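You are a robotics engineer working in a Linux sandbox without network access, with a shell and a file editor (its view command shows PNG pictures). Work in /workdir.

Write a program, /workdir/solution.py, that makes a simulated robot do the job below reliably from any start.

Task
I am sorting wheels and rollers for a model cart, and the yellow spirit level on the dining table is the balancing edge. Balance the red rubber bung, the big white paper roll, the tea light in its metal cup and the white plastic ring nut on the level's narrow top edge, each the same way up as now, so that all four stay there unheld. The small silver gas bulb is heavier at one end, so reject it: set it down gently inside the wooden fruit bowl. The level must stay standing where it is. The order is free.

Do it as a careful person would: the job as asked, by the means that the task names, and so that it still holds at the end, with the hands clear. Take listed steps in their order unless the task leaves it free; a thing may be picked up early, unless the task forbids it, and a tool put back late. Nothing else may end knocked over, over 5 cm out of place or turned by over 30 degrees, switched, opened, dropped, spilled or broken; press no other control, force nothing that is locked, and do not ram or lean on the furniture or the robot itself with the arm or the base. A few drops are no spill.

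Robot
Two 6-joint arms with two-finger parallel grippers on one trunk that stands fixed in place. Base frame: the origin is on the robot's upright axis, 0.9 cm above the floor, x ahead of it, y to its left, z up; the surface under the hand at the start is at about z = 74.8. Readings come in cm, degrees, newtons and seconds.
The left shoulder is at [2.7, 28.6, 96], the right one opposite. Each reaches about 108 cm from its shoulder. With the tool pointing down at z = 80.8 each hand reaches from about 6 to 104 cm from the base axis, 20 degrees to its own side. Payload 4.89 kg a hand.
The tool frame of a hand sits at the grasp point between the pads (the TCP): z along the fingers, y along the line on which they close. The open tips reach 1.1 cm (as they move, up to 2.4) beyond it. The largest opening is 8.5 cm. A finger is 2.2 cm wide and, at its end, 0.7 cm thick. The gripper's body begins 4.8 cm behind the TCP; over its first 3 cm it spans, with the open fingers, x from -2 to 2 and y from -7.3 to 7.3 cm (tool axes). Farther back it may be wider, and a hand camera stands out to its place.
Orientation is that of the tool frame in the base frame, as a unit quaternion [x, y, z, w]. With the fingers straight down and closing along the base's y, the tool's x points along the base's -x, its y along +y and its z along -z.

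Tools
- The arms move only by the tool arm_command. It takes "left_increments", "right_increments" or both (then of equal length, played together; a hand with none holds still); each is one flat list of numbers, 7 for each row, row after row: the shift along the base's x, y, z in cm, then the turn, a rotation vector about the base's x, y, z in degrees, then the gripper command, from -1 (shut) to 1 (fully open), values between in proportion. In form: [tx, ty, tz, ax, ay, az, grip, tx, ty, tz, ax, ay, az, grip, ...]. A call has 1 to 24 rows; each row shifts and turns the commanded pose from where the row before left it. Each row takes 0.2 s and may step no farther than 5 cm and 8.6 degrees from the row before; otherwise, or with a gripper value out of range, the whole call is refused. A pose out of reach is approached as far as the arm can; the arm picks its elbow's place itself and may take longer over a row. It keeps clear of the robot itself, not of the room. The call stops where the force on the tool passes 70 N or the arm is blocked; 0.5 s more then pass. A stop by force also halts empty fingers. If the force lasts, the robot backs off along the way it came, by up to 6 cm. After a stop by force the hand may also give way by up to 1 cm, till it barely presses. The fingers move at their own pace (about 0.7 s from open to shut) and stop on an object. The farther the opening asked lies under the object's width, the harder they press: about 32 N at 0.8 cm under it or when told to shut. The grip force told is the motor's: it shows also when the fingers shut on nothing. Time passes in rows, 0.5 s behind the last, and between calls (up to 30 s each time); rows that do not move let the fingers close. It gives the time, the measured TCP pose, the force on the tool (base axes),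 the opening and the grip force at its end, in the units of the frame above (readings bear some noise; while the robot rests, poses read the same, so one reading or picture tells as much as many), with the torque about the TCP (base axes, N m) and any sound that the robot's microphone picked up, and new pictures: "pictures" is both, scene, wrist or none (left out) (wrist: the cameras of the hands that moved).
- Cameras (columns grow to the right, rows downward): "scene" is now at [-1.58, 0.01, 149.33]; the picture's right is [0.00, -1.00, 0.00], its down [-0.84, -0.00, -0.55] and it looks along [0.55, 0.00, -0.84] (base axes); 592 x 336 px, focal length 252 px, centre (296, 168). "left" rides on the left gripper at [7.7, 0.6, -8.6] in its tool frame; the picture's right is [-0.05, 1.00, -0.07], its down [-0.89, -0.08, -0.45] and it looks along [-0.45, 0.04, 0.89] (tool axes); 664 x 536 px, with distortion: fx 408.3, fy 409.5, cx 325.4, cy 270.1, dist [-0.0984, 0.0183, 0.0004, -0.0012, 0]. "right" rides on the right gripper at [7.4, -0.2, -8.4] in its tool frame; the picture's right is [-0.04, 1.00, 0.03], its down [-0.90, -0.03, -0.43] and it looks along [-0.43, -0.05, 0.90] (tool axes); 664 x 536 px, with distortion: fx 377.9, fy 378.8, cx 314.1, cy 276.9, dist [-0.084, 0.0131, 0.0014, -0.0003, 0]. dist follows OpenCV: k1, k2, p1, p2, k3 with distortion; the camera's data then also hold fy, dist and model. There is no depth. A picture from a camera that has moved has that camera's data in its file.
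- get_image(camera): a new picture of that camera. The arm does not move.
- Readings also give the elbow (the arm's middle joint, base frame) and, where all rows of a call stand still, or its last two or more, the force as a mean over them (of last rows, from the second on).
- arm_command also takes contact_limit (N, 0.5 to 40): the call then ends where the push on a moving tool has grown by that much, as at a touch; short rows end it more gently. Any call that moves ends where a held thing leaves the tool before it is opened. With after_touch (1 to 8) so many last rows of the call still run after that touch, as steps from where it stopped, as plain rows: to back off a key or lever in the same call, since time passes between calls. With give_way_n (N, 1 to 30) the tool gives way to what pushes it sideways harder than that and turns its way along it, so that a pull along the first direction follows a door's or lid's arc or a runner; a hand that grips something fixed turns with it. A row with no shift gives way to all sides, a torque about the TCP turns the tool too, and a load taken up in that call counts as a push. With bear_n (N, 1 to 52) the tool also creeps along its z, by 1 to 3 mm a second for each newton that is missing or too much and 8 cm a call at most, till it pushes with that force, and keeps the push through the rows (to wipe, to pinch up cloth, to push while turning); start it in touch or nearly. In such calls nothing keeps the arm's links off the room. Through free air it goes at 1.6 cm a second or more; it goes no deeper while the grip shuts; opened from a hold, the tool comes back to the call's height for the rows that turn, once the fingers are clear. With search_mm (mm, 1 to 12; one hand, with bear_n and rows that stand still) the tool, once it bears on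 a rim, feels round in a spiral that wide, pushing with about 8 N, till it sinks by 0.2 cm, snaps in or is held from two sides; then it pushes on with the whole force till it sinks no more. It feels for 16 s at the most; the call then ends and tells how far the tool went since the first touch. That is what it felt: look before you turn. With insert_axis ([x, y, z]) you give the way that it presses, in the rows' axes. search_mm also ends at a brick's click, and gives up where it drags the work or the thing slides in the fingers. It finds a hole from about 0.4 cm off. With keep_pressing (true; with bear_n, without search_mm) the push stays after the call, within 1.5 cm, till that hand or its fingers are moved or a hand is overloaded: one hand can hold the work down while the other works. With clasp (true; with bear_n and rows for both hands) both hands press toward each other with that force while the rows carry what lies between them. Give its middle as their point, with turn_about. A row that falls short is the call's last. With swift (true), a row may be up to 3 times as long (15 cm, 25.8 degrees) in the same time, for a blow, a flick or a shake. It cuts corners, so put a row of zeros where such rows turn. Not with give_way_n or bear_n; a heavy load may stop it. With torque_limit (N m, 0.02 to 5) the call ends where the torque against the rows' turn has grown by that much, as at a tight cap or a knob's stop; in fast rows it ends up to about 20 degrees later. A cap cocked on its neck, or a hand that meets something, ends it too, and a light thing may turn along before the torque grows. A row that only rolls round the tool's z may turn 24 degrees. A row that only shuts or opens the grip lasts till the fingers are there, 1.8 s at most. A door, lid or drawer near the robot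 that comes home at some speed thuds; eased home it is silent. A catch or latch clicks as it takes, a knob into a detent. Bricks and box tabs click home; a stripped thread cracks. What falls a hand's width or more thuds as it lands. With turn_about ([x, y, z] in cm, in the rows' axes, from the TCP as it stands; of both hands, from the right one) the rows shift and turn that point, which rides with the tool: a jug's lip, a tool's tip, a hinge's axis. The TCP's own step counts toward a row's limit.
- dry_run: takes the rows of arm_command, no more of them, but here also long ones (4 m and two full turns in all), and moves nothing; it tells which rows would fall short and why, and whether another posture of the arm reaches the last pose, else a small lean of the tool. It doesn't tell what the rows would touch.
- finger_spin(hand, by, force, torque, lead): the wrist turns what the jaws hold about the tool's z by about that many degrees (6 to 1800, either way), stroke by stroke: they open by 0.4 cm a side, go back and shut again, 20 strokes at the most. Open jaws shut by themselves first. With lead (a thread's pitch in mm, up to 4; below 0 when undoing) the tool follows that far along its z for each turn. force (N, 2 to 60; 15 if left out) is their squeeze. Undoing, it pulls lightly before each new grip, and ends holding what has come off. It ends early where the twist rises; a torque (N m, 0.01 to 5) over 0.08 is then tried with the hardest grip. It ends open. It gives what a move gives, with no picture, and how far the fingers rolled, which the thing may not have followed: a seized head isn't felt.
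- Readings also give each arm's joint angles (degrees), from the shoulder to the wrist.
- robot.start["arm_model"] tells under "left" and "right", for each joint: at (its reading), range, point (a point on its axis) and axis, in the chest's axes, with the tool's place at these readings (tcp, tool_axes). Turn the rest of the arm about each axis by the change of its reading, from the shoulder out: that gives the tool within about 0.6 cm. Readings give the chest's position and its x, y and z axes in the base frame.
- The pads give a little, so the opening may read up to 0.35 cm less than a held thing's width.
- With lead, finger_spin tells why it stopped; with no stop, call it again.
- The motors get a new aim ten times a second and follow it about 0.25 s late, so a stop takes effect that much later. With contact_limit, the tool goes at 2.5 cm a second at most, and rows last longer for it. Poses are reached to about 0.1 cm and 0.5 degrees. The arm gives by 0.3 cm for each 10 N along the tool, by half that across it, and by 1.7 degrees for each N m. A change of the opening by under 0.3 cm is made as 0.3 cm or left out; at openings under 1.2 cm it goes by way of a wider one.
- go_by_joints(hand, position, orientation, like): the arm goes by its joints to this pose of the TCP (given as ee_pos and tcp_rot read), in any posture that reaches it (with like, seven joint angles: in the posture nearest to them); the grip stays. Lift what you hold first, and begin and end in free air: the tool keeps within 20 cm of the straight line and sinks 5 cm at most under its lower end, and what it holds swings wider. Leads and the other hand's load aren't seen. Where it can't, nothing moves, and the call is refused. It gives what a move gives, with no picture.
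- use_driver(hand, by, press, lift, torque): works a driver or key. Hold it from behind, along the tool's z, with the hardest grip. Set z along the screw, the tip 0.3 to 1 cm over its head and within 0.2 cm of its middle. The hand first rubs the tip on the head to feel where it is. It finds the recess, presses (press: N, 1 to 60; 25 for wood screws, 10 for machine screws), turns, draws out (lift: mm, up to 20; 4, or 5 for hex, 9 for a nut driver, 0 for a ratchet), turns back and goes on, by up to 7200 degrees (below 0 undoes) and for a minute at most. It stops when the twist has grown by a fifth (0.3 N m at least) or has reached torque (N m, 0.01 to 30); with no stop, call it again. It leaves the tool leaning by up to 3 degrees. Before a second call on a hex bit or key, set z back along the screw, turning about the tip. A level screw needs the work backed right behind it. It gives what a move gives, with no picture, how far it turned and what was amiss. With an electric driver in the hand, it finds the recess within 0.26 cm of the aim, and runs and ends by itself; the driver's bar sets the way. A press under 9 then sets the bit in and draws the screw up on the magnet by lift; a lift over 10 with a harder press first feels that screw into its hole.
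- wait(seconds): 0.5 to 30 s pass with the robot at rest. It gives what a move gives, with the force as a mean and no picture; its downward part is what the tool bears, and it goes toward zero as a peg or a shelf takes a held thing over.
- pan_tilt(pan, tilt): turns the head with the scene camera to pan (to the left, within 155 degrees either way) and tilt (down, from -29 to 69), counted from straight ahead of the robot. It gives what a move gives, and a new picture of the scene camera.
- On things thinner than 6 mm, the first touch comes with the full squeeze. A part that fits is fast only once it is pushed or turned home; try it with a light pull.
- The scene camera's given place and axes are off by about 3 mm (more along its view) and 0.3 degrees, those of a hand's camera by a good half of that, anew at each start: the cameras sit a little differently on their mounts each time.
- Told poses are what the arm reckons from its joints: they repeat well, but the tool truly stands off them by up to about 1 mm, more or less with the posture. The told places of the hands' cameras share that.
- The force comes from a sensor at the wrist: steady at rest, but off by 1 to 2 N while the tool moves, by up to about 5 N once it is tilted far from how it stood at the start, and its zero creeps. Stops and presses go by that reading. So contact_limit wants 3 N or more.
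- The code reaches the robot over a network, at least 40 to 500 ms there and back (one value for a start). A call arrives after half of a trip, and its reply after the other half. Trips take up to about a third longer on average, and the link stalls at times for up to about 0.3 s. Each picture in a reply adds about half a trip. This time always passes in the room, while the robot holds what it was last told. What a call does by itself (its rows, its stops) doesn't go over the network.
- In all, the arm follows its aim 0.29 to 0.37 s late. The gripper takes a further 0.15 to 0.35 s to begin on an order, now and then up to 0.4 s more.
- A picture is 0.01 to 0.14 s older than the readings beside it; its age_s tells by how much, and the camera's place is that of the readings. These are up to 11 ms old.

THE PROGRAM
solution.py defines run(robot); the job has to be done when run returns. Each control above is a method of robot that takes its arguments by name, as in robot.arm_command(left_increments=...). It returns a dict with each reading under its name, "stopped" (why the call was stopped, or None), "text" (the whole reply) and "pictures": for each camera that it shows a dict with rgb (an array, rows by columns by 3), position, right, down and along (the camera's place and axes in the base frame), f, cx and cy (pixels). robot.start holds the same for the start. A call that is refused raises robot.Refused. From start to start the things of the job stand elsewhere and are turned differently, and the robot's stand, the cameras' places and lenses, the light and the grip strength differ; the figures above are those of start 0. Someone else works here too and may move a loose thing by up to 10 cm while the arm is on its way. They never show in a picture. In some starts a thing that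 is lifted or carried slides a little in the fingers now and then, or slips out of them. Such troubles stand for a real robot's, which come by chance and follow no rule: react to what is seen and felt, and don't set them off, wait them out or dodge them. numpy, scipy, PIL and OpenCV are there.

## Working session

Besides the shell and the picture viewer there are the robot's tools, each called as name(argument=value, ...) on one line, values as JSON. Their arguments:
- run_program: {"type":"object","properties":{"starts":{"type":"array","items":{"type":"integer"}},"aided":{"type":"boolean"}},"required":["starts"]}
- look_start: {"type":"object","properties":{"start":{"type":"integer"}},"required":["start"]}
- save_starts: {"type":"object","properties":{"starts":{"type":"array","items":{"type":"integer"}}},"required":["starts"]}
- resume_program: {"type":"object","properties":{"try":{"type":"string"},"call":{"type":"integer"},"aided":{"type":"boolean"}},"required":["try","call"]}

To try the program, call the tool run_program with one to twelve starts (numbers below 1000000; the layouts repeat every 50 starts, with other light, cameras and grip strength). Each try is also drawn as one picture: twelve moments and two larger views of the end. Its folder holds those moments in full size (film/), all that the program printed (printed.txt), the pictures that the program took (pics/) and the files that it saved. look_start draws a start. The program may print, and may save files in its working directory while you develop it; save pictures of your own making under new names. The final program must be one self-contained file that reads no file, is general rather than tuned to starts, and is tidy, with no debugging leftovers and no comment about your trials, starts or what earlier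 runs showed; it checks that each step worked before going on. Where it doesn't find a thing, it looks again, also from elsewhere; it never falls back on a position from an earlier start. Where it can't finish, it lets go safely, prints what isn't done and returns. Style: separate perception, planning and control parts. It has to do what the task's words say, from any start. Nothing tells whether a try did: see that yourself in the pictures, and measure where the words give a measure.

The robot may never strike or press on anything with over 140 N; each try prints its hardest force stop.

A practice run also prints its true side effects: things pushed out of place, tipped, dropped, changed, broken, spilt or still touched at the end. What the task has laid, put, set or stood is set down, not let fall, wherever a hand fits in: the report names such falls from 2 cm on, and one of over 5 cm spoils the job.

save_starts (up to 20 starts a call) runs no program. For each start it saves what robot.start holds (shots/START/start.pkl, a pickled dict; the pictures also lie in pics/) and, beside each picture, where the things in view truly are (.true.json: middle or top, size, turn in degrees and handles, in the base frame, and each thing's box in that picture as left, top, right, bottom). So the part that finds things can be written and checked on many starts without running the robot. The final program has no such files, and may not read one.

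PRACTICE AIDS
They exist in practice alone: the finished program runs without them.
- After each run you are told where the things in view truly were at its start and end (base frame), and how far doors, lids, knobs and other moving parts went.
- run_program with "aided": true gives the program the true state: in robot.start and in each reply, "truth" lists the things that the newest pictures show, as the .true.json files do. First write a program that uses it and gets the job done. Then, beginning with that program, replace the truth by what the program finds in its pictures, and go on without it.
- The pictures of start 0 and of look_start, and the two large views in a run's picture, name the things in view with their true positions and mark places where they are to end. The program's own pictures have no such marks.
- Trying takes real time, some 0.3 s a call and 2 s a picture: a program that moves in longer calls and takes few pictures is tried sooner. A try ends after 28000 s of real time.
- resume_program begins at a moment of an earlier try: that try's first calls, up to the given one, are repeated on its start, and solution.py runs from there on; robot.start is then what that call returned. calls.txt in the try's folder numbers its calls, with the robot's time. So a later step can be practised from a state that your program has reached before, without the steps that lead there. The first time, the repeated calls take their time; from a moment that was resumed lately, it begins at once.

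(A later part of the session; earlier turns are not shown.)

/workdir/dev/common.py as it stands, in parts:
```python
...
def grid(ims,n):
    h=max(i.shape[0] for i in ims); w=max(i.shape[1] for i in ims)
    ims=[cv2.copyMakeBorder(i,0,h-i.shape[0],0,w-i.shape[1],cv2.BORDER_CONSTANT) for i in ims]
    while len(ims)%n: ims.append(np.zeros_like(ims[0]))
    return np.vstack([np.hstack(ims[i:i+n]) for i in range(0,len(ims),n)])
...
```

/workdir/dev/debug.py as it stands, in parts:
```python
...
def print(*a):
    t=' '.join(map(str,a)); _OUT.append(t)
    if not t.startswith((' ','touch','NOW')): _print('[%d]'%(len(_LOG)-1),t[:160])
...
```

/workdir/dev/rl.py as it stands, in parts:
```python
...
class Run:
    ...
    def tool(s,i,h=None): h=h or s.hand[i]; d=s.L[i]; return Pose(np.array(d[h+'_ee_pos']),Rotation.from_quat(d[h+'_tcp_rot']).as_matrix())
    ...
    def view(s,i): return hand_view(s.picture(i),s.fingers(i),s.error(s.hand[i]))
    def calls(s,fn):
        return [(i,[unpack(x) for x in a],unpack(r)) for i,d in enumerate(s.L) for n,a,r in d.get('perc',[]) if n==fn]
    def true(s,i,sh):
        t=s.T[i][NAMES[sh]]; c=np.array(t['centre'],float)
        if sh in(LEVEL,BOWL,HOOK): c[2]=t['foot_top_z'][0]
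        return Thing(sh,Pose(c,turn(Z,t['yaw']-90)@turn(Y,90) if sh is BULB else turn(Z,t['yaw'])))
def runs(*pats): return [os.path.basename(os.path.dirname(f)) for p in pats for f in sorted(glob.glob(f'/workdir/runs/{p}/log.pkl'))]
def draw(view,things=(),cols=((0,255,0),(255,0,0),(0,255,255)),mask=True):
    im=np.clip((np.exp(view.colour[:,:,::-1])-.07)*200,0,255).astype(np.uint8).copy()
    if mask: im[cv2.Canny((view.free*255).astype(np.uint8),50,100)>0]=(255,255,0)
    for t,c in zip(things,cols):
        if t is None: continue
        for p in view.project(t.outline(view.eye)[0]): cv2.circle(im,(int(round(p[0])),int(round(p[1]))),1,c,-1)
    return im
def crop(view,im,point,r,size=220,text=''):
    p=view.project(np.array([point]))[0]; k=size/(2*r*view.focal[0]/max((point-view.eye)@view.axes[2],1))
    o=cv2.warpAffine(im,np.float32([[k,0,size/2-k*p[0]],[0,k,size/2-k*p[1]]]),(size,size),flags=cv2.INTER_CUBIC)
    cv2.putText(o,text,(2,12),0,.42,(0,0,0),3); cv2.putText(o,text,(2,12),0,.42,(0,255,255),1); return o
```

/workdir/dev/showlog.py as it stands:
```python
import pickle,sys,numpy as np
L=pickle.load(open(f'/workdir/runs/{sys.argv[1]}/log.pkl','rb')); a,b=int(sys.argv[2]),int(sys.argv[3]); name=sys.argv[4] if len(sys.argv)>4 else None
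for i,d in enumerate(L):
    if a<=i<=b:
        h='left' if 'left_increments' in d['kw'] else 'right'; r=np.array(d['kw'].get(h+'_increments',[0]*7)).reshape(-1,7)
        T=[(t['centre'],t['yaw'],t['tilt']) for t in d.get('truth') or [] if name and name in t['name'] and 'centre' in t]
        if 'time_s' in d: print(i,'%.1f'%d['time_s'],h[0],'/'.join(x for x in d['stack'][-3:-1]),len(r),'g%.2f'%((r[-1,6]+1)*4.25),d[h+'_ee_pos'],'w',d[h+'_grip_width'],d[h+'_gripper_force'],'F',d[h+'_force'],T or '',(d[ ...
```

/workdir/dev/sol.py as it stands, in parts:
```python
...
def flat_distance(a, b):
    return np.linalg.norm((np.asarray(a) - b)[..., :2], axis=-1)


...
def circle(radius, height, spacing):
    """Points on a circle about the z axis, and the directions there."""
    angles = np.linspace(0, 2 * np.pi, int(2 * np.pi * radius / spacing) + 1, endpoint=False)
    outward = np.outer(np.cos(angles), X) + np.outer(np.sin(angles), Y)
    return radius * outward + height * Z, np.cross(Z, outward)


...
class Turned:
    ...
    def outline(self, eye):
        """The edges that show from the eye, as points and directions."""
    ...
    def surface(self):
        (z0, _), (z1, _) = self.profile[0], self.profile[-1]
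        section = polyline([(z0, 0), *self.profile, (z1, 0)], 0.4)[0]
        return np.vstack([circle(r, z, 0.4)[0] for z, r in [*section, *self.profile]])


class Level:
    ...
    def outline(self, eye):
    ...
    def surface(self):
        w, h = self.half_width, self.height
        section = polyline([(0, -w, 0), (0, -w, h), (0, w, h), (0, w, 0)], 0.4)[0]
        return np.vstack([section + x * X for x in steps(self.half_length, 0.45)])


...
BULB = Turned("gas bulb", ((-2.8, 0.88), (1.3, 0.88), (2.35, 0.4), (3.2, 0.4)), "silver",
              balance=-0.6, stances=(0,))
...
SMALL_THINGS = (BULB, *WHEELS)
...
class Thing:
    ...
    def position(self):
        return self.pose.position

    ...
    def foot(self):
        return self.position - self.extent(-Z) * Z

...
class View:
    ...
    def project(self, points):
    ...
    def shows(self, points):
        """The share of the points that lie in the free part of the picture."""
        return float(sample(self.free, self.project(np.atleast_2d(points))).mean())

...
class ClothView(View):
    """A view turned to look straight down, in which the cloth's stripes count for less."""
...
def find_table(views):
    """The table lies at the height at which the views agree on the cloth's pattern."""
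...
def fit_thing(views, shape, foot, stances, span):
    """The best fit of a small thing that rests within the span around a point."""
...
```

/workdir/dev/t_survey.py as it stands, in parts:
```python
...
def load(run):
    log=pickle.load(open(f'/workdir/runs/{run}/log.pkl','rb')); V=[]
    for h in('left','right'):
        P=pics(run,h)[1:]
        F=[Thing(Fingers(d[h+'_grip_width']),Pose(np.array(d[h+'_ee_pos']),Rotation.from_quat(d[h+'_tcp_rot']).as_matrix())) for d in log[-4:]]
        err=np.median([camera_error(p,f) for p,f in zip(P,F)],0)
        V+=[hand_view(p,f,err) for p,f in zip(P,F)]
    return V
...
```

```bash
cd /workdir/dev; for n in "gas bulb" "ring nut" "tea light" "rubber bung" "paper roll"; do echo "$n: $(grep -h "^      $n" /workdir/runs/01[345]*/out.txt | sed 's/.*sc\([0-9.]*\).*/\1/' | sort -n | head -14 | tr '\n' ' ')"; done
cat > t_false.py <<'E'
from rl import *
def one(name):
    R=Run(name); out=[]; rng=np.random.default_rng(0)
    views=[R.view(i) for i in list(R.files)[:8]]; table=find_table(views); del views
    for i,a,r in R.calls('track'):
        t=a[2]; tr=R.true(i,t.shape); v=[ClothView(R.view(i),table)]
        if np.linalg.norm(tr.position-t.position)<1.2: out.append((t.shape.name,1,fit_thing(v,t.shape,t.foot,t.shape.stances,1.4).score,name,i))
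        n=0
        for k in range(40):
            p=t.foot+np.r_[rng.uniform(-10,10,2),0]
            if flat_distance(tr.surface(),p).min()<t.shape.radius+(2.3 if t.shape is BULB else 0) or v[0].shows(p)<1: continue
            out.append((t.shape.name,0,fit_thing(v,t.shape,p,t.shape.stances,1.4).score,name,i)); n+=1
            if n>2: break
    return out
if __name__=='__main__':
    from multiprocessing import Pool
    O=sum(Pool(2).map(one,runs(*sys.argv[1:])),[])
    for sh in SMALL_THINGS:
        print(sh.name,'true',np.round(sorted(o[2] for o in O if o[0]==sh.name and o[1])[:10],2),'false',np.round(sorted(o[2] for o in O if o[0]==sh.name and not o[1])[::-1][:14],2),sum(o[0]==sh.name and not o[1] for o in O))
E
time python t_false.py '013*' '014*' '015*'
```

```text
gas bulb: 0.56 0.56 0.59 0.60 0.61 0.61 0.61 0.62 0.62 0.62 0.62 0.64 0.64 0.64 
ring nut: 0.73 0.75 0.76 0.76 0.77 0.77 0.78 0.78 0.78 0.78 0.78 0.78 0.79 0.79 
tea light: 0.70 0.71 0.74 0.74 0.75 0.76 0.76 0.76 0.76 0.76 0.77 0.77 0.77 0.77 
rubber bung: 0.64 0.65 0.65 0.66 0.66 0.67 0.67 0.68 0.69 0.69 0.69 0.69 0.69 0.69 
paper roll: 0.76 0.76 0.76 0.78 0.78 0.78 0.79 0.79 0.80 0.80 0.80 0.80 0.80 0.80 
gas bulb true [0.48 0.5  0.51 0.52 0.54 0.57 0.57 0.57 0.58 0.58] false [0.45 0.45 0.44 0.44 0.41 0.4  0.4  0.37 0.37 0.37 0.37 0.36 0.36 0.36] 348
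ring nut true [0.69 0.71 0.73 0.73 0.74 0.75 0.75 0.76 0.76 0.76] false [0.43 0.38 0.37 0.33 0.32 0.32 0.32 0.31 0.31 0.3  0.27 0.27 0.26 0.25] 345
tea light true [0.69 0.69 0.7  0.7  0.71 0.71 0.71 0.72 0.72 0.72] false [0.35 0.35 0.35 0.35 0.34 0.33 0.32 0.32 0.32 0.31 0.31 0.31 0.3  0.3 ] 297
rubber bung true [0.44 0.55 0.69 0.74 0.74 0.74 0.75 0.75 0.76 0.76] false [0.28 0.27 0.24 0.23 0.22 0.22 0.2  0.2  0.2  0.19 0.19 0.18 0.17 0.15] 324
paper roll true [0.62 0.65 0.67 0.68 0.69 0.71 0.71 0.71 0.72 0.72] false [0.28 0.27 0.25 0.23 0.22 0.22 0.21 0.21 0.21 0.21 0.2  0.19 0.18 0.18] 312
real	1m18.674s
user	2m8.503s
sys	0m16.621s
```

```bash
cd /workdir/dev; cat > t_bulb4.py <<'E'
from rl import *
ims=[]
for name in runs('015*','014*'):
    R=Run(name)
    C=[(i,a,r) for i,a,r in R.calls('track') if a[2].shape is BULB and R.tool(i).position[2]-a[2].foot[2]<7 and flat_distance(R.true(i,BULB).position,a[2].position)<1]
    if not C: continue
    i=C[0][0]; v=R.view(i); t=R.true(i,BULB)
    im=draw(v,mask=False); o=crop(v,im,t.position,4.2,230,name[4:])
    p=v.project(np.array([t.position]))[0]; k=230/(2*4.2*v.focal[0]/max((t.position-v.eye)@v.axes[2],1))
    for q in (v.project(t.outline(v.eye)[0])-p)*k+115: cv2.circle(o,(int(round(q[0])),int(round(q[1]))),0,(0,255,0),-1)
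    ims.append(o)
cv2.imwrite('/tmp/a.png',grid(ims,6))
E
python t_bulb4.py; python - <<'E'
import json
for t in json.load(open('/workdir/shots/0/pics/000_scene.true.json')) if True else []:
    print(t)
E
```

```text
time_s
things
```

View /tmp/a.png

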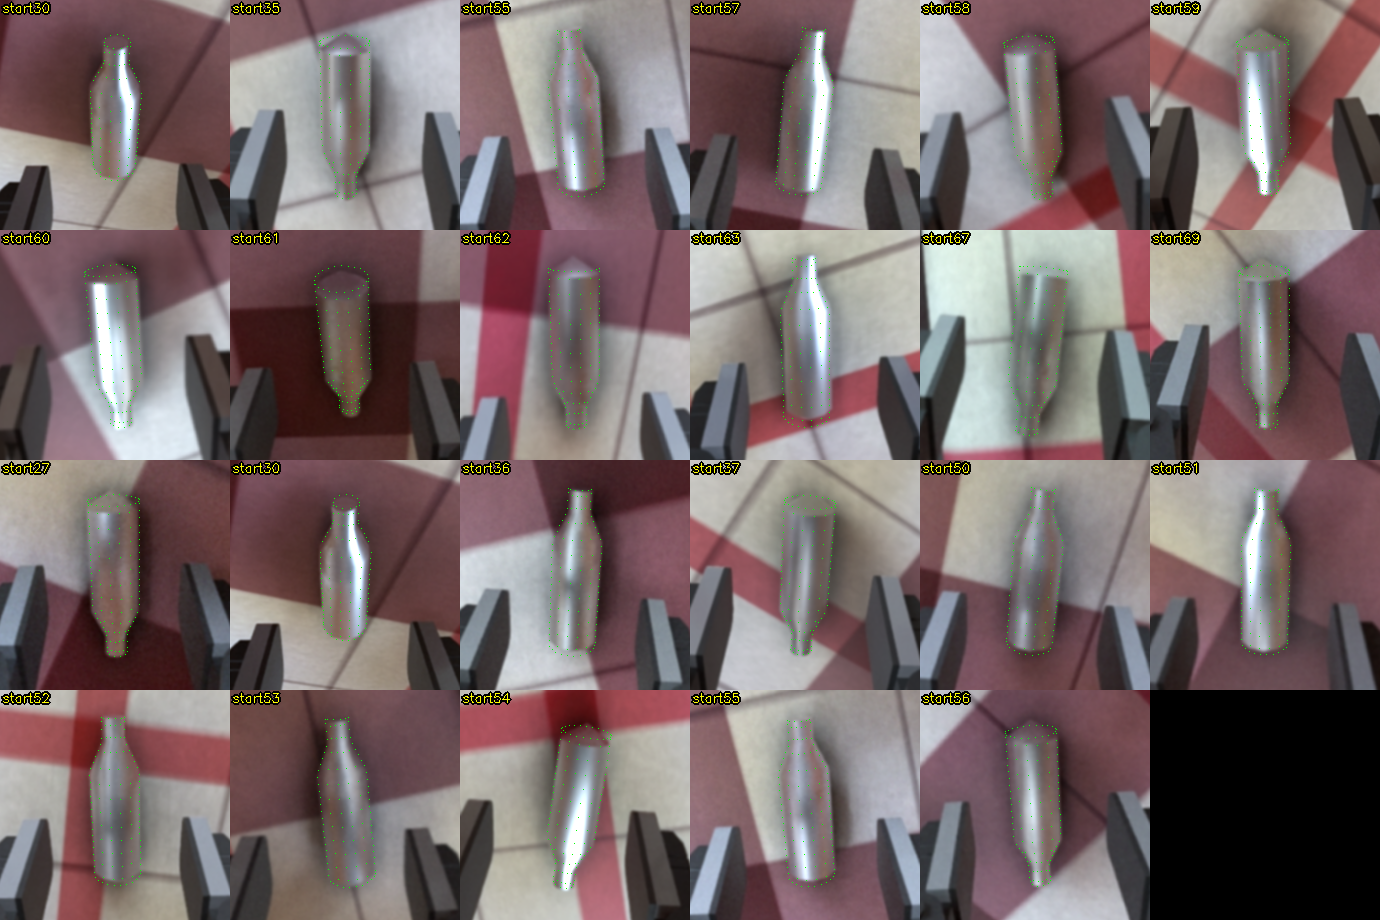

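```bash
cd /workdir/dev; python showlog.py 015_start60 152 168 bung | cut -c1-230; python showlog.py 015_start69 104 116 bung | cut -c1-230; python showlog.py 015_start30 106 115 bung | cut -c1-230; for n in "rubber bung" "paper roll" "ring nut" "gas bulb"; do echo $n; grep -h -B1 "grip asked" /workdir/runs/015*/out.txt | grep -A1 "$n" | grep asked | awk '{printf "%s/%s/%s ", $3,$4,$5}'; echo; done
```

```text
152 356.0 l grip/set_opening 4 g4.56 [46.04, -6.51, 77.49] w 4.54 0.1 F [0.5, 0.2, -0.1] [([46.1, -6.4, 76.2], -51.0, 0)] 
153 358.1 l grip/set_opening 4 g3.94 [46.04, -6.51, 77.49] w 3.92 0.0 F [0.3, -0.1, 0.0] [([46.1, -6.4, 76.2], -51.0, 0)] 
154 359.9 l grip/set_opening 4 g3.62 [46.04, -6.51, 77.49] w 3.64 0.1 F [0.2, 0.0, -0.4] [([46.1, -6.4, 76.2], -51.0, 0)] 
155 361.6 l grip/set_opening 4 g3.30 [46.04, -6.51, 77.49] w 3.46 2.0 F [0.5, 0.3, -0.1] [([46.1, -6.4, 76.2], -51.0, 0)] 
156 363.6 l grip/set_opening 4 g2.98 [46.04, -6.51, 77.5] w 3.38 7.7 F [0.4, -0.2, 0.2] [([46.1, -6.4, 76.2], -51.0, 0)] 
157 365.8 l grip/set_opening 4 g2.66 [46.04, -6.51, 77.5] w 3.35 11.9 F [0.3, 0.1, 0.1] [([46.1, -6.4, 76.2], -51.0, 0)] 
158 367.5 l go/move 4 g2.66 [46.01, -6.5, 78.69] w 3.35 12.6 F [0.5, -0.2, -0.7] [([46.1, -6.4, 77.4], -51.0, 0)] 
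159 368.6 l check_load/look 1 g2.66 [46.01, -6.5, 78.7] w 3.35 12.9 F [0.7, -0.8, -0.3] [([46.1, -6.4, 77.4], -51.0, 0)] 
160 373.0 l travel/move 16 g2.66 [69.42, -8.0, 85.84] w 3.1 9.1 F [-0.1, -0.1, -0.2] [([69.4, -7.9, 83.3], -47.0, 0)] 
161 374.1 l check_load/look 1 g2.66 [69.4, -8.01, 85.85] w 3.1 9.0 F [-0.1, -0.3, -0.2] [([69.4, -7.9, 83.3], -47.0, 0)] 
162 378.2 l _lower2/lower 23 g2.66 [69.53, -8.14, 84.0] w 3.1 9.8 F [0.4, -0.1, 0.3] [([69.5, -8.1, 81.4], -48.0, 1)] stopped in row 15 (left hand): the force on the tool changed by as much as was asked; the commanded pose now l
163 380.4 l release/set_opening 4 g4.50 [69.54, -8.14, 84.0] w 4.54 0.0 F [0.3, 0.0, 0.0] [([69.5, -8.1, 81.4], -48.0, 0)] 
164 382.8 l go/move 7 g4.50 [69.48, -8.13, 88.81] w 4.54 0.1 F [0.3, 0.0, -0.5] [([69.5, -8.1, 81.4], -48.0, 0)] 
165 383.9 l find_again/look 1 g4.50 [69.48, -8.13, 88.81] w 4.54 0.2 F [0.1, -0.1, -0.5] [([69.5, -8.1, 81.4], -48.0, 0)] 
166 390.1 l travel/move 23 g8.40 [38.19, 5.26, 88.8] w 8.42 0.0 F [0.7, 0.0, -0.5] [([69.5, -8.1, 81.4], -48.0, 0)] 
167 391.2 l find_again/look 1 g8.40 [38.21, 5.24, 88.81] w 8.42 0.1 F [0.6, 0.2, -0.3] [([69.5, -8.1, 81.4], -48.0, 0)] 
168 395.2 l transfer/reach_around 14 g8.40 [38.06, 5.12, 83.38] w 8.42 0.1 F [0.4, 0.0, -0.2] [([69.5, -8.1, 81.4], -48.0, 0)] 
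104 228.8 l grip/set_opening 4 g4.56 [81.58, 21.31, 79.03] w 4.61 0.0 F [-1.1, -0.3, 1.0] [([81.4, 22.1, 77.9], 162.0, 0)] 
105 230.8 l grip/set_opening 4 g3.94 [81.58, 21.31, 79.03] w 3.92 0.2 F [-0.9, -0.6, 0.9] [([81.4, 22.1, 77.9], 162.0, 0)] 
106 232.3 l grip/set_opening 4 g3.62 [81.58, 21.31, 79.03] w 3.6 0.0 F [-0.9, -0.7, 0.9] [([81.4, 22.1, 77.9], 162.0, 0)] 
107 233.9 l grip/set_opening 4 g3.30 [81.58, 21.3, 79.05] w 3.36 3.7 F [-0.8, -0.5, 0.7] [([81.5, 22.1, 77.9], 162.0, 0)] 
108 235.8 l grip/set_opening 4 g2.98 [81.58, 21.3, 79.05] w 3.23 16.3 F [-0.8, -0.6, 0.7] [([81.5, 22.1, 77.9], 161.0, 0)] 
109 237.4 l go/move 4 g2.98 [81.61, 21.27, 80.27] w 3.23 16.3 F [-0.6, 0.2, 0.0] [([81.5, 22.1, 79.1], 161.0, 0)] 
110 238.3 l check_load/look 1 g2.98 [81.61, 21.28, 80.27] w 3.23 16.3 F [-0.6, 0.1, 0.1] [([81.5, 22.1, 79.1], 161.0, 0)] 
111 241.6 l travel/move 12 g2.98 [70.24, 7.49, 87.62] w 3.12 9.4 F [-0.8, 0.2, 0.9] [([70.2, 8.3, 85.7], 158.0, 2)] 
112 242.5 l check_load/look 1 g2.98 [70.25, 7.5, 87.61] w 3.12 9.3 F [-0.8, 0.3, 0.9] [([70.2, 8.3, 85.7], 158.0, 2)] 
113 247.0 l _lower2/lower 24 g2.98 [70.06, 8.99, 85.03] w 3.12 9.5 F [-1.0, -1.1, 0.7] [([70.0, 9.8, 83.1], 158.0, 0)] stopped in row 19 (left hand): the force on the tool changed by as much as was asked; the commanded pose now l
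114 249.0 l release/set_opening 4 g4.52 [70.06, 8.99, 85.03] w 4.56 0.0 F [-0.9, -0.8, 0.1] [([70.0, 9.8, 83.1], 157.0, 0)] 
115 251.1 l go/move 7 g4.52 [70.28, 6.56, 89.82] w 4.56 0.1 F [-1.4, -0.5, 0.0] [([70.0, 9.8, 83.1], 157.0, 0)] 
116 252.1 l find_again/look 1 g4.52 [70.29, 6.55, 89.82] w 4.56 0.0 F [-1.1, -0.7, 0.0] [([70.0, 9.8, 83.1], 157.0, 0)] 
106 236.6 r grip/set_opening 4 g3.94 [34.4, 8.62, 78.02] w 3.92 0.1 F [-0.2, -0.8, 1.0] [([34.5, 8.6, 76.8], 128.0, 0)] 
107 238.1 r grip/set_opening 4 g3.62 [34.4, 8.62, 78.02] w 3.6 0.0 F [-0.2, -0.8, 1.0] [([34.5, 8.6, 76.8], 128.0, 0)] 
108 239.6 r grip/set_opening 4 g3.30 [34.4, 8.62, 78.03] w 3.36 1.9 F [-0.3, -1.0, 1.3] [([34.4, 8.6, 76.8], 128.0, 0)] 
109 241.5 r grip/set_opening 4 g2.98 [34.4, 8.62, 78.04] w 3.2 7.9 F [-0.2, -0.9, 1.3] [([34.4, 8.6, 76.8], 128.0, 0)] 
110 243.3 r grip/set_opening 4 g2.66 [34.4, 8.62, 78.05] w 3.08 18.8 F [-0.3, -0.7, 1.3] [([34.4, 8.6, 76.8], 128.0, 0)] 
111 244.8 r go/move 4 g2.66 [34.43, 8.62, 79.28] w 3.08 19.3 F [-0.1, -0.1, -0.4] [([34.4, 8.6, 78.0], 128.0, 0)] 
112 245.8 r check_load/look 1 g2.66 [34.43, 8.63, 79.27] w 3.08 19.3 F [-0.2, -0.2, -0.1] [([34.4, 8.6, 78.0], 128.0, 0)] 
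113 250.5 r travel/move 23 g2.66 [66.21, 9.57, 86.3] w 2.64 0.1 F [0.3, -0.3, 0.2] [([64.0, 9.3, 76.8], 135.0, 0)] stopped in row 21 (right hand): the held thing left the tool; the commanded pose is now the measured one
114 251.4 r check_load/look 1 g2.66 [66.24, 9.57, 86.28] w 2.64 0.0 F [0.2, -0.6, 0.4] [([64.0, 9.3, 76.8], 135.0, 0)] 
115 253.4 r release/set_opening 4 g4.04 [66.24, 9.57, 86.28] w 4.04 0.1 F [0.2, -0.6, 0.4] [([64.0, 9.3, 76.8], 135.0, 0)] 
rubber bung
2.66/3.08/18.8 2.66/3.08/19.5 2.98/3.19/23.3 2.98/3.33/11.2 2.98/3.28/11.9 2.98/3.35/9.1 2.98/3.17/14.4 2.66/3.35/11.9 2.98/3.26/9.7 2.98/3.33/30.2 2.98/3.36/18.2 2.98/3.29/21.7 2.98/3.23/16.3 
paper roll
5.77/6.0/17.7 5.76/5.95/22.5 5.74/5.96/18.0 5.75/5.93/19.9 5.78/5.95/17.4 5.75/5.92/21.2 5.42/6.01/19.4 5.74/5.95/16.3 5.75/5.97/22.3 5.75/5.96/16.0 5.75/6.0/15.0 5.75/5.96/21.0 
ring nut
3.51/3.76/18.1 3.50/3.75/23.8 3.19/3.29/32.9 3.51/3.71/19.7 3.50/3.67/19.5 3.18/3.59/18.4 3.18/3.29/17.6 2.86/3.28/45.3 2.87/3.31/20.8 3.50/3.77/17.7 3.50/3.76/23.8 3.18/3.28/51.1 2.86/3.28/23.4 3.50/3.8/22.0 2.87/3.28/30.8 
gas bulb
1.51/1.76/18.3 1.51/1.8/30.3 1.52/1.7/17.2 1.52/1.72/19.6 1.51/1.8/17.3 1.54/1.79/27.6 1.51/1.79/24.2 1.20/1.73/17.2 1.50/1.73/16.2 1.52/1.72/21.4 1.51/1.72/16.1 1.51/1.77/19.5 1.51/1.72/24.1 
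```

```bash
cd /workdir/dev; cat > t_nut.py <<'E'
import pickle,glob,sys,numpy as np
from scipy.spatial.transform import Rotation
n=sys.argv[1]; O=[]
for f in sorted(glob.glob('/workdir/runs/01[2-9]*/log.pkl')+glob.glob('/workdir/runs/02*/log.pkl')):
    L=pickle.load(open(f,'rb')); T={}; TT=[]
    for d in L: T={**T,**{t['name']:t for t in d.get('truth') or [] if 'centre' in t}}; TT.append(T)
    for i,d in enumerate(L[:-6]):
        if 'grip' in d['stack'] and 'grip' not in L[i+1]['stack'] and n in TT[i]:
            h='left' if 'left_increments' in d['kw'] else 'right'
            if np.linalg.norm(np.subtract(TT[i][n]['centre'],d[h+'_ee_pos']))>4: continue
            s=''; lost=''
            for j in range(i,min(i+9,len(L))):
                e=L[j]
                if 'release' in e['stack']: break
                y=Rotation.from_quat(e[h+'_tcp_rot']).as_matrix()[:,1]; a=(TT[j][n]['yaw']-np.degrees(np.arctan2(y[1],y[0])))%180
                s+=' | %.2f %2.0fN a%3.0f'%(e[h+'_grip_width'],e[h+'_gripper_force'],a)
                if j>i and 'left the tool' in (e['stopped'] or ''): lost=' LOST'; break
            O.append((d[h+'_grip_width'],'%s %3d asked %.2f'%(f.split('/')[-2],i,(d['kw'][h+'_increments'][-1]+1)*4.25)+s+lost))
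for _,s in sorted(O): print(s)
E
python t_nut.py 'tap back nut'
```

```text
013_start23  57 asked 2.86 | 3.27 31N a 90 | 3.27 31N a 90 | 3.27 31N a 90 | 3.27 31N a 89 | 3.27 31N a 89 | 3.27 31N a 89
012_start20  87 asked 3.18 | 3.28 16N a150 | 3.28 16N a150 | 3.28 16N a150 | 4.20  0N a138 LOST
013_start26  57 asked 2.86 | 3.28 25N a150 | 2.88  0N a158 LOST
013_start29  57 asked 2.86 | 3.28 24N a 29 | 3.28 24N a 29 | 3.28 24N a 29 | 3.28 24N a 30 | 3.28 24N a 30 | 3.28 24N a 30
015_start59 104 asked 2.86 | 3.28 45N a149 | 3.28 46N a149 | 3.28 45N a149 | 3.28 45N a150 | 3.28 45N a150 | 3.28 45N a150
015_start63  55 asked 3.18 | 3.28 51N a 90 | 3.32  2N a 90 LOST
015_start63 188 asked 2.86 | 3.28 23N a 90 | 3.28 23N a 90 | 3.28 23N a 90 | 3.28 23N a 90 | 3.28 23N a 90 | 3.28 23N a 90 | 3.28 22N a 90 | 3.28 23N a 90
015_start69  56 asked 2.87 | 3.28 31N a151 | 3.28 30N a151 | 3.28 30N a151 | 3.28 30N a150 | 3.28 30N a150 | 3.28 30N a151
013_start33  56 asked 2.86 | 3.29 34N a 90 | 3.29 35N a 90 | 3.29 34N a 90 | 3.29 35N a 91 | 3.29 34N a 91 | 3.29 34N a 90
014_start55  57 asked 2.86 | 3.29 19N a150 | 3.29 19N a150 | 3.29 19N a150 | 2.89  0N a 80 LOST
014_start55 204 asked 3.18 | 3.29 32N a 90 | 3.29 33N a 90 | 3.29 33N a 90 | 3.29 33N a 90 | 3.29 33N a 90 | 3.29 33N a 90
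015_start55  55 asked 3.19 | 3.29 33N a 30 | 3.29 32N a 30 | 3.29 33N a 30 | 3.29 33N a 30 | 3.29 33N a 30 | 3.29 32N a 30
015_start58 100 asked 3.18 | 3.29 18N a 30 | 3.29 25N a 30 | 3.29 25N a 30 | 3.29 26N a 30 | 3.29 26N a 30 | 3.29 25N a 30
015_start60  92 asked 2.87 | 3.31 21N a 91 | 3.31 21N a 91 | 3.31 21N a 91 | 3.31 21N a 91 | 3.31 21N a 91 | 3.31 20N a 91
014_start54  56 asked 3.18 | 3.36 20N a 27 | 3.36 21N a 27 | 3.36 21N a 27 | 3.36 21N a 28 | 3.36 21N a 28 | 3.36 21N a 28
012_start21  54 asked 3.18 | 3.43 16N a144 | 3.43 16N a144 | 3.43 16N a144 | 3.43 16N a144 | 3.43 16N a144 | 3.43 16N a144
014_start51  55 asked 3.18 | 3.46 18N a 85 | 3.39 17N a 85 | 3.39 18N a 85 | 3.39 18N a 85 | 3.39 17N a 85 | 3.39 18N a 85
013_start26  96 asked 3.18 | 3.49 16N a157 | 3.49 17N a157 | 3.49 17N a157 | 3.49 17N a157 | 3.49 16N a157 | 3.49 16N a157
015_start57 201 asked 3.18 | 3.59 18N a 78 | 3.59 19N a 78 | 3.59 18N a 78 | 3.59 18N a 78 | 3.59 18N a 78 | 3.59 18N a 78
013_start31  56 asked 3.18 | 3.61 17N a138 | 3.61 17N a138 | 3.61 17N a138 | 3.52 18N a142 | 3.52 18N a142 | 3.52 18N a142
013_start25 103 asked 3.18 | 3.64 31N a 43 | 3.64 31N a 43 | 3.64 30N a 43 | 3.64 30N a 44 | 3.64 30N a 44 | 3.64 30N a 43
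013_start32  54 asked 3.50 | 3.65 34N a136 | 3.65 34N a136 | 3.65 34N a136 | 3.65 34N a136 | 3.65 34N a136 | 3.65 34N a136
014_start27  57 asked 3.50 | 3.67 19N a134 | 3.67 19N a134 | 3.67 18N a134 | 3.67 18N a135 | 3.67 18N a135 | 3.67 19N a135
015_start57  92 asked 3.50 | 3.67 20N a105 | 3.67 20N a105 | 3.67 20N a105 | 3.47  0N a100 LOST
015_start57  54 asked 3.51 | 3.71 20N a108 | 3.71 19N a108 | 3.71 19N a108 | 3.51  0N a106 LOST
013_start34  56 asked 3.50 | 3.72 17N a 72 | 3.72 17N a 72 | 3.72 17N a 72 | 3.72 17N a 71 | 3.72 17N a 71 | 3.72 17N a 72
014_start36  57 asked 3.50 | 3.75 24N a 66 | 3.75 24N a 66 | 3.75 23N a 66 | 3.75 24N a 66 | 3.75 23N a 66 | 3.75 23N a 66
015_start35  85 asked 3.50 | 3.75 24N a 68 | 3.75 24N a 68 | 3.75 23N a 68 | 3.75 24N a 69 | 3.75 23N a 69 | 3.75 24N a 68
012_start20 236 asked 3.50 | 3.76 16N a172 | 3.76 16N a172 | 3.76 16N a172 | 3.72 18N a170 | 3.72 18N a170 | 3.72 18N a170
014_start30  54 asked 3.50 | 3.76 17N a 53 | 3.76 17N a 53 | 3.76 17N a 53 | 3.76 17N a 53 | 3.76 17N a 53 | 3.76 17N a 53
014_start37  96 asked 3.50 | 3.76 21N a 51 | 3.76 20N a 51 | 3.76 20N a 51 | 3.76 20N a 51 | 3.76 20N a 51 | 3.76 20N a 51
014_start56  54 asked 3.50 | 3.76 17N a 67 | 3.76 17N a 67 | 3.76 18N a 67 | 3.76 18N a 67 | 3.76 17N a 67 | 3.76 17N a 67
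015_start30  54 asked 3.51 | 3.76 18N a 53 | 3.76 18N a 53 | 3.76 18N a 53 | 3.68 20N a 47 | 3.68 20N a 47 | 3.68 20N a 47
015_start62  55 asked 3.50 | 3.76 24N a126 | 3.76 24N a126 | 3.76 24N a126 | 3.76 24N a126 | 3.76 24N a126 | 3.76 24N a126
012_start22  85 asked 3.50 | 3.77 16N a114 | 3.77 16N a114 | 3.77 16N a114 | 3.77 16N a114 | 3.77 15N a114 | 3.77 16N a114
013_start24  83 asked 3.50 | 3.77 13N a  9 | 3.77 14N a  9 | 3.77 14N a  9 | 3.77 14N a  8 | 3.77 13N a  8 | 3.77 13N a  9
014_start50  55 asked 3.50 | 3.77 20N a172 | 3.77 19N a172 | 3.77 19N a172 | 3.77 20N a173 | 3.77 20N a173 | 3.77 19N a172
015_start61  54 asked 3.50 | 3.77 18N a 69 | 3.77 18N a 69 | 3.77 18N a 69 | 3.77 18N a 69 | 3.77 18N a 69 | 3.77 18N a 69
014_start53  55 asked 3.50 | 3.78 16N a118 | 3.78 17N a118 | 3.78 17N a118 | 3.78 17N a118 | 3.78 17N a118 | 3.78 17N a118
013_start28  54 asked 3.50 | 3.79 14N a  2 | 3.79 14N a  2 | 3.79 14N a  2 | 3.76 20N a  8 | 3.76 19N a  8 | 3.76 19N a  8
014_start52  55 asked 3.50 | 3.79 18N a179 | 3.79 18N a179 | 3.79 19N a179 | 3.65 24N a163 | 3.65 24N a163 | 3.65 24N a163
015_start67  53 asked 3.50 | 3.80 22N a  0 | 3.80 22N a  0 | 3.80 23N a  0 | 3.80 22N a  0 | 3.80 22N a  0 | 3.80 22N a  1
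```

```bash
cd /workdir/dev; for n in 'new tag roll' 'rubber bung' 'gas bulb'; do echo $n; python t_nut.py "$n" | grep LOST; done; echo; python t_nut.py 'new tag roll' | cut -c1-48 | awk 'NR%3==0'; python t_nut.py 'tea light' | cut -c1-130 | awk 'NR%4==0'
```

```text
new tag roll
012_start20 180 asked 5.74 | 5.95 17N a 41 | 5.95 16N a 41 | 5.95 17N a 41 | 5.80  0N a 47 LOST
014_start52 133 asked 5.74 | 5.95 18N a 13 | 5.95 18N a 13 | 5.95 18N a 13 | 5.69  0N a179 LOST
013_start31 163 asked 5.74 | 5.96 17N a 58 | 5.96 17N a 58 | 5.96 18N a 58 | 5.76  0N a 63 LOST
rubber bung
014_start30 153 asked 2.66 | 3.04 16N a174 | 3.04 16N a174 | 3.04 16N a174 | 3.04 16N a 30 | 2.60  0N a175 LOST
015_start30 110 asked 2.66 | 3.08 19N a128 | 3.08 19N a128 | 3.08 19N a128 | 2.64  0N a132 LOST
014_start30 110 asked 2.66 | 3.12 18N a128 | 3.12 18N a128 | 3.12 17N a128 | 2.68  0N a 82 LOST
013_start32 109 asked 2.98 | 3.31 12N a148 | 3.04  0N a150 LOST
013_start31 106 asked 2.98 | 3.37 18N a138 | 3.37 18N a138 | 3.37 18N a138 | 2.99  0N a133 LOST
gas bulb
014_start37  35 asked 1.50 | 1.73 20N a  0 | 1.73 21N a  0 | 1.73 20N a  0 | 1.73 20N a  0 | 1.47  0N a150 LOST
015_start59  64 asked 1.54 | 1.79 28N a179 | 1.57  0N a 93 LOST

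013_start25 171 asked 5.74 | 5.92 23N a118 | 5.9
015_start59 187 asked 5.75 | 5.92 21N a 81 | 5.9
014_start54 125 asked 5.74 | 5.93 21N a 26 | 5.9
014_start37 160 asked 5.74 | 5.95 20N a 41 | 5.9
014_start52 171 asked 5.74 | 5.95 18N a 21 | 5.9
015_start61 123 asked 5.74 | 5.95 16N a 68 | 5.9
013_start28 122 asked 5.74 | 5.96 18N a132 | 5.9
015_start55 122 asked 5.74 | 5.96 18N a 97 | 5.9
013_start23 129 asked 5.74 | 5.97 17N a 15 | 5.9
014_start56 124 asked 5.74 | 5.97 18N a 47 | 5.9
014_start36 124 asked 5.74 | 5.99 19N a160 | 5.9
015_start30 168 asked 5.77 | 6.00 18N a  1 | 6.0
015_start60 175 asked 5.42 | 6.01 19N a 38 | 6.0
012_start21  89 asked 3.66 | 3.72  3N a170 | 3.72  3N a170 | 3.72  3N a170 | 3.72  3N a170 | 3.72  3N a170 | 3.72  4N a170
014_start54  89 asked 3.70 | 3.72  2N a  8 | 3.72  2N a  8 | 3.72  2N a  8 | 3.72  2N a  9 | 3.72  2N a  9 | 3.72  2N a  9
012_start22 118 asked 3.69 | 3.74  3N a136 | 3.74  4N a136 | 3.74  4N a136 | 3.74  4N a136 | 3.74  4N a136 | 3.74  3N a135
015_start60 137 asked 3.65 | 3.74  2N a128 | 3.74  2N a128 | 3.74  1N a128 | 3.74  2N a128 | 3.74  2N a128 | 3.74  1N a128
013_start29  90 asked 3.70 | 3.76  2N a 55 | 3.76  2N a 55 | 3.76  2N a 55 | 3.76  2N a 56 | 3.76  1N a 56 | 3.81  3N a 56
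014_start30  91 asked 3.75 | 3.76  1N a 33 | 3.76  1N a 33 | 3.76  1N a 33 | 3.76  0N a 33 | 3.76  1N a 33 | 3.76  2N a 33
013_start25 134 asked 3.75 | 3.77  2N a114 | 3.77  2N a114 | 3.77  2N a114 | 3.77  2N a114 | 3.77  2N a114 | 3.77  2N a114
015_start55  86 asked 3.74 | 3.77  1N a 55 | 3.77  1N a 55 | 3.77  2N a 55 | 3.77  1N a 55 | 3.77  1N a 55 | 3.81  2N a 55
014_start51  97 asked 3.66 | 3.78  2N a140 | 3.78  2N a140 | 3.78  2N a140 | 3.78  1N a140 | 3.78  2N a140 | 3.78  2N a140
```

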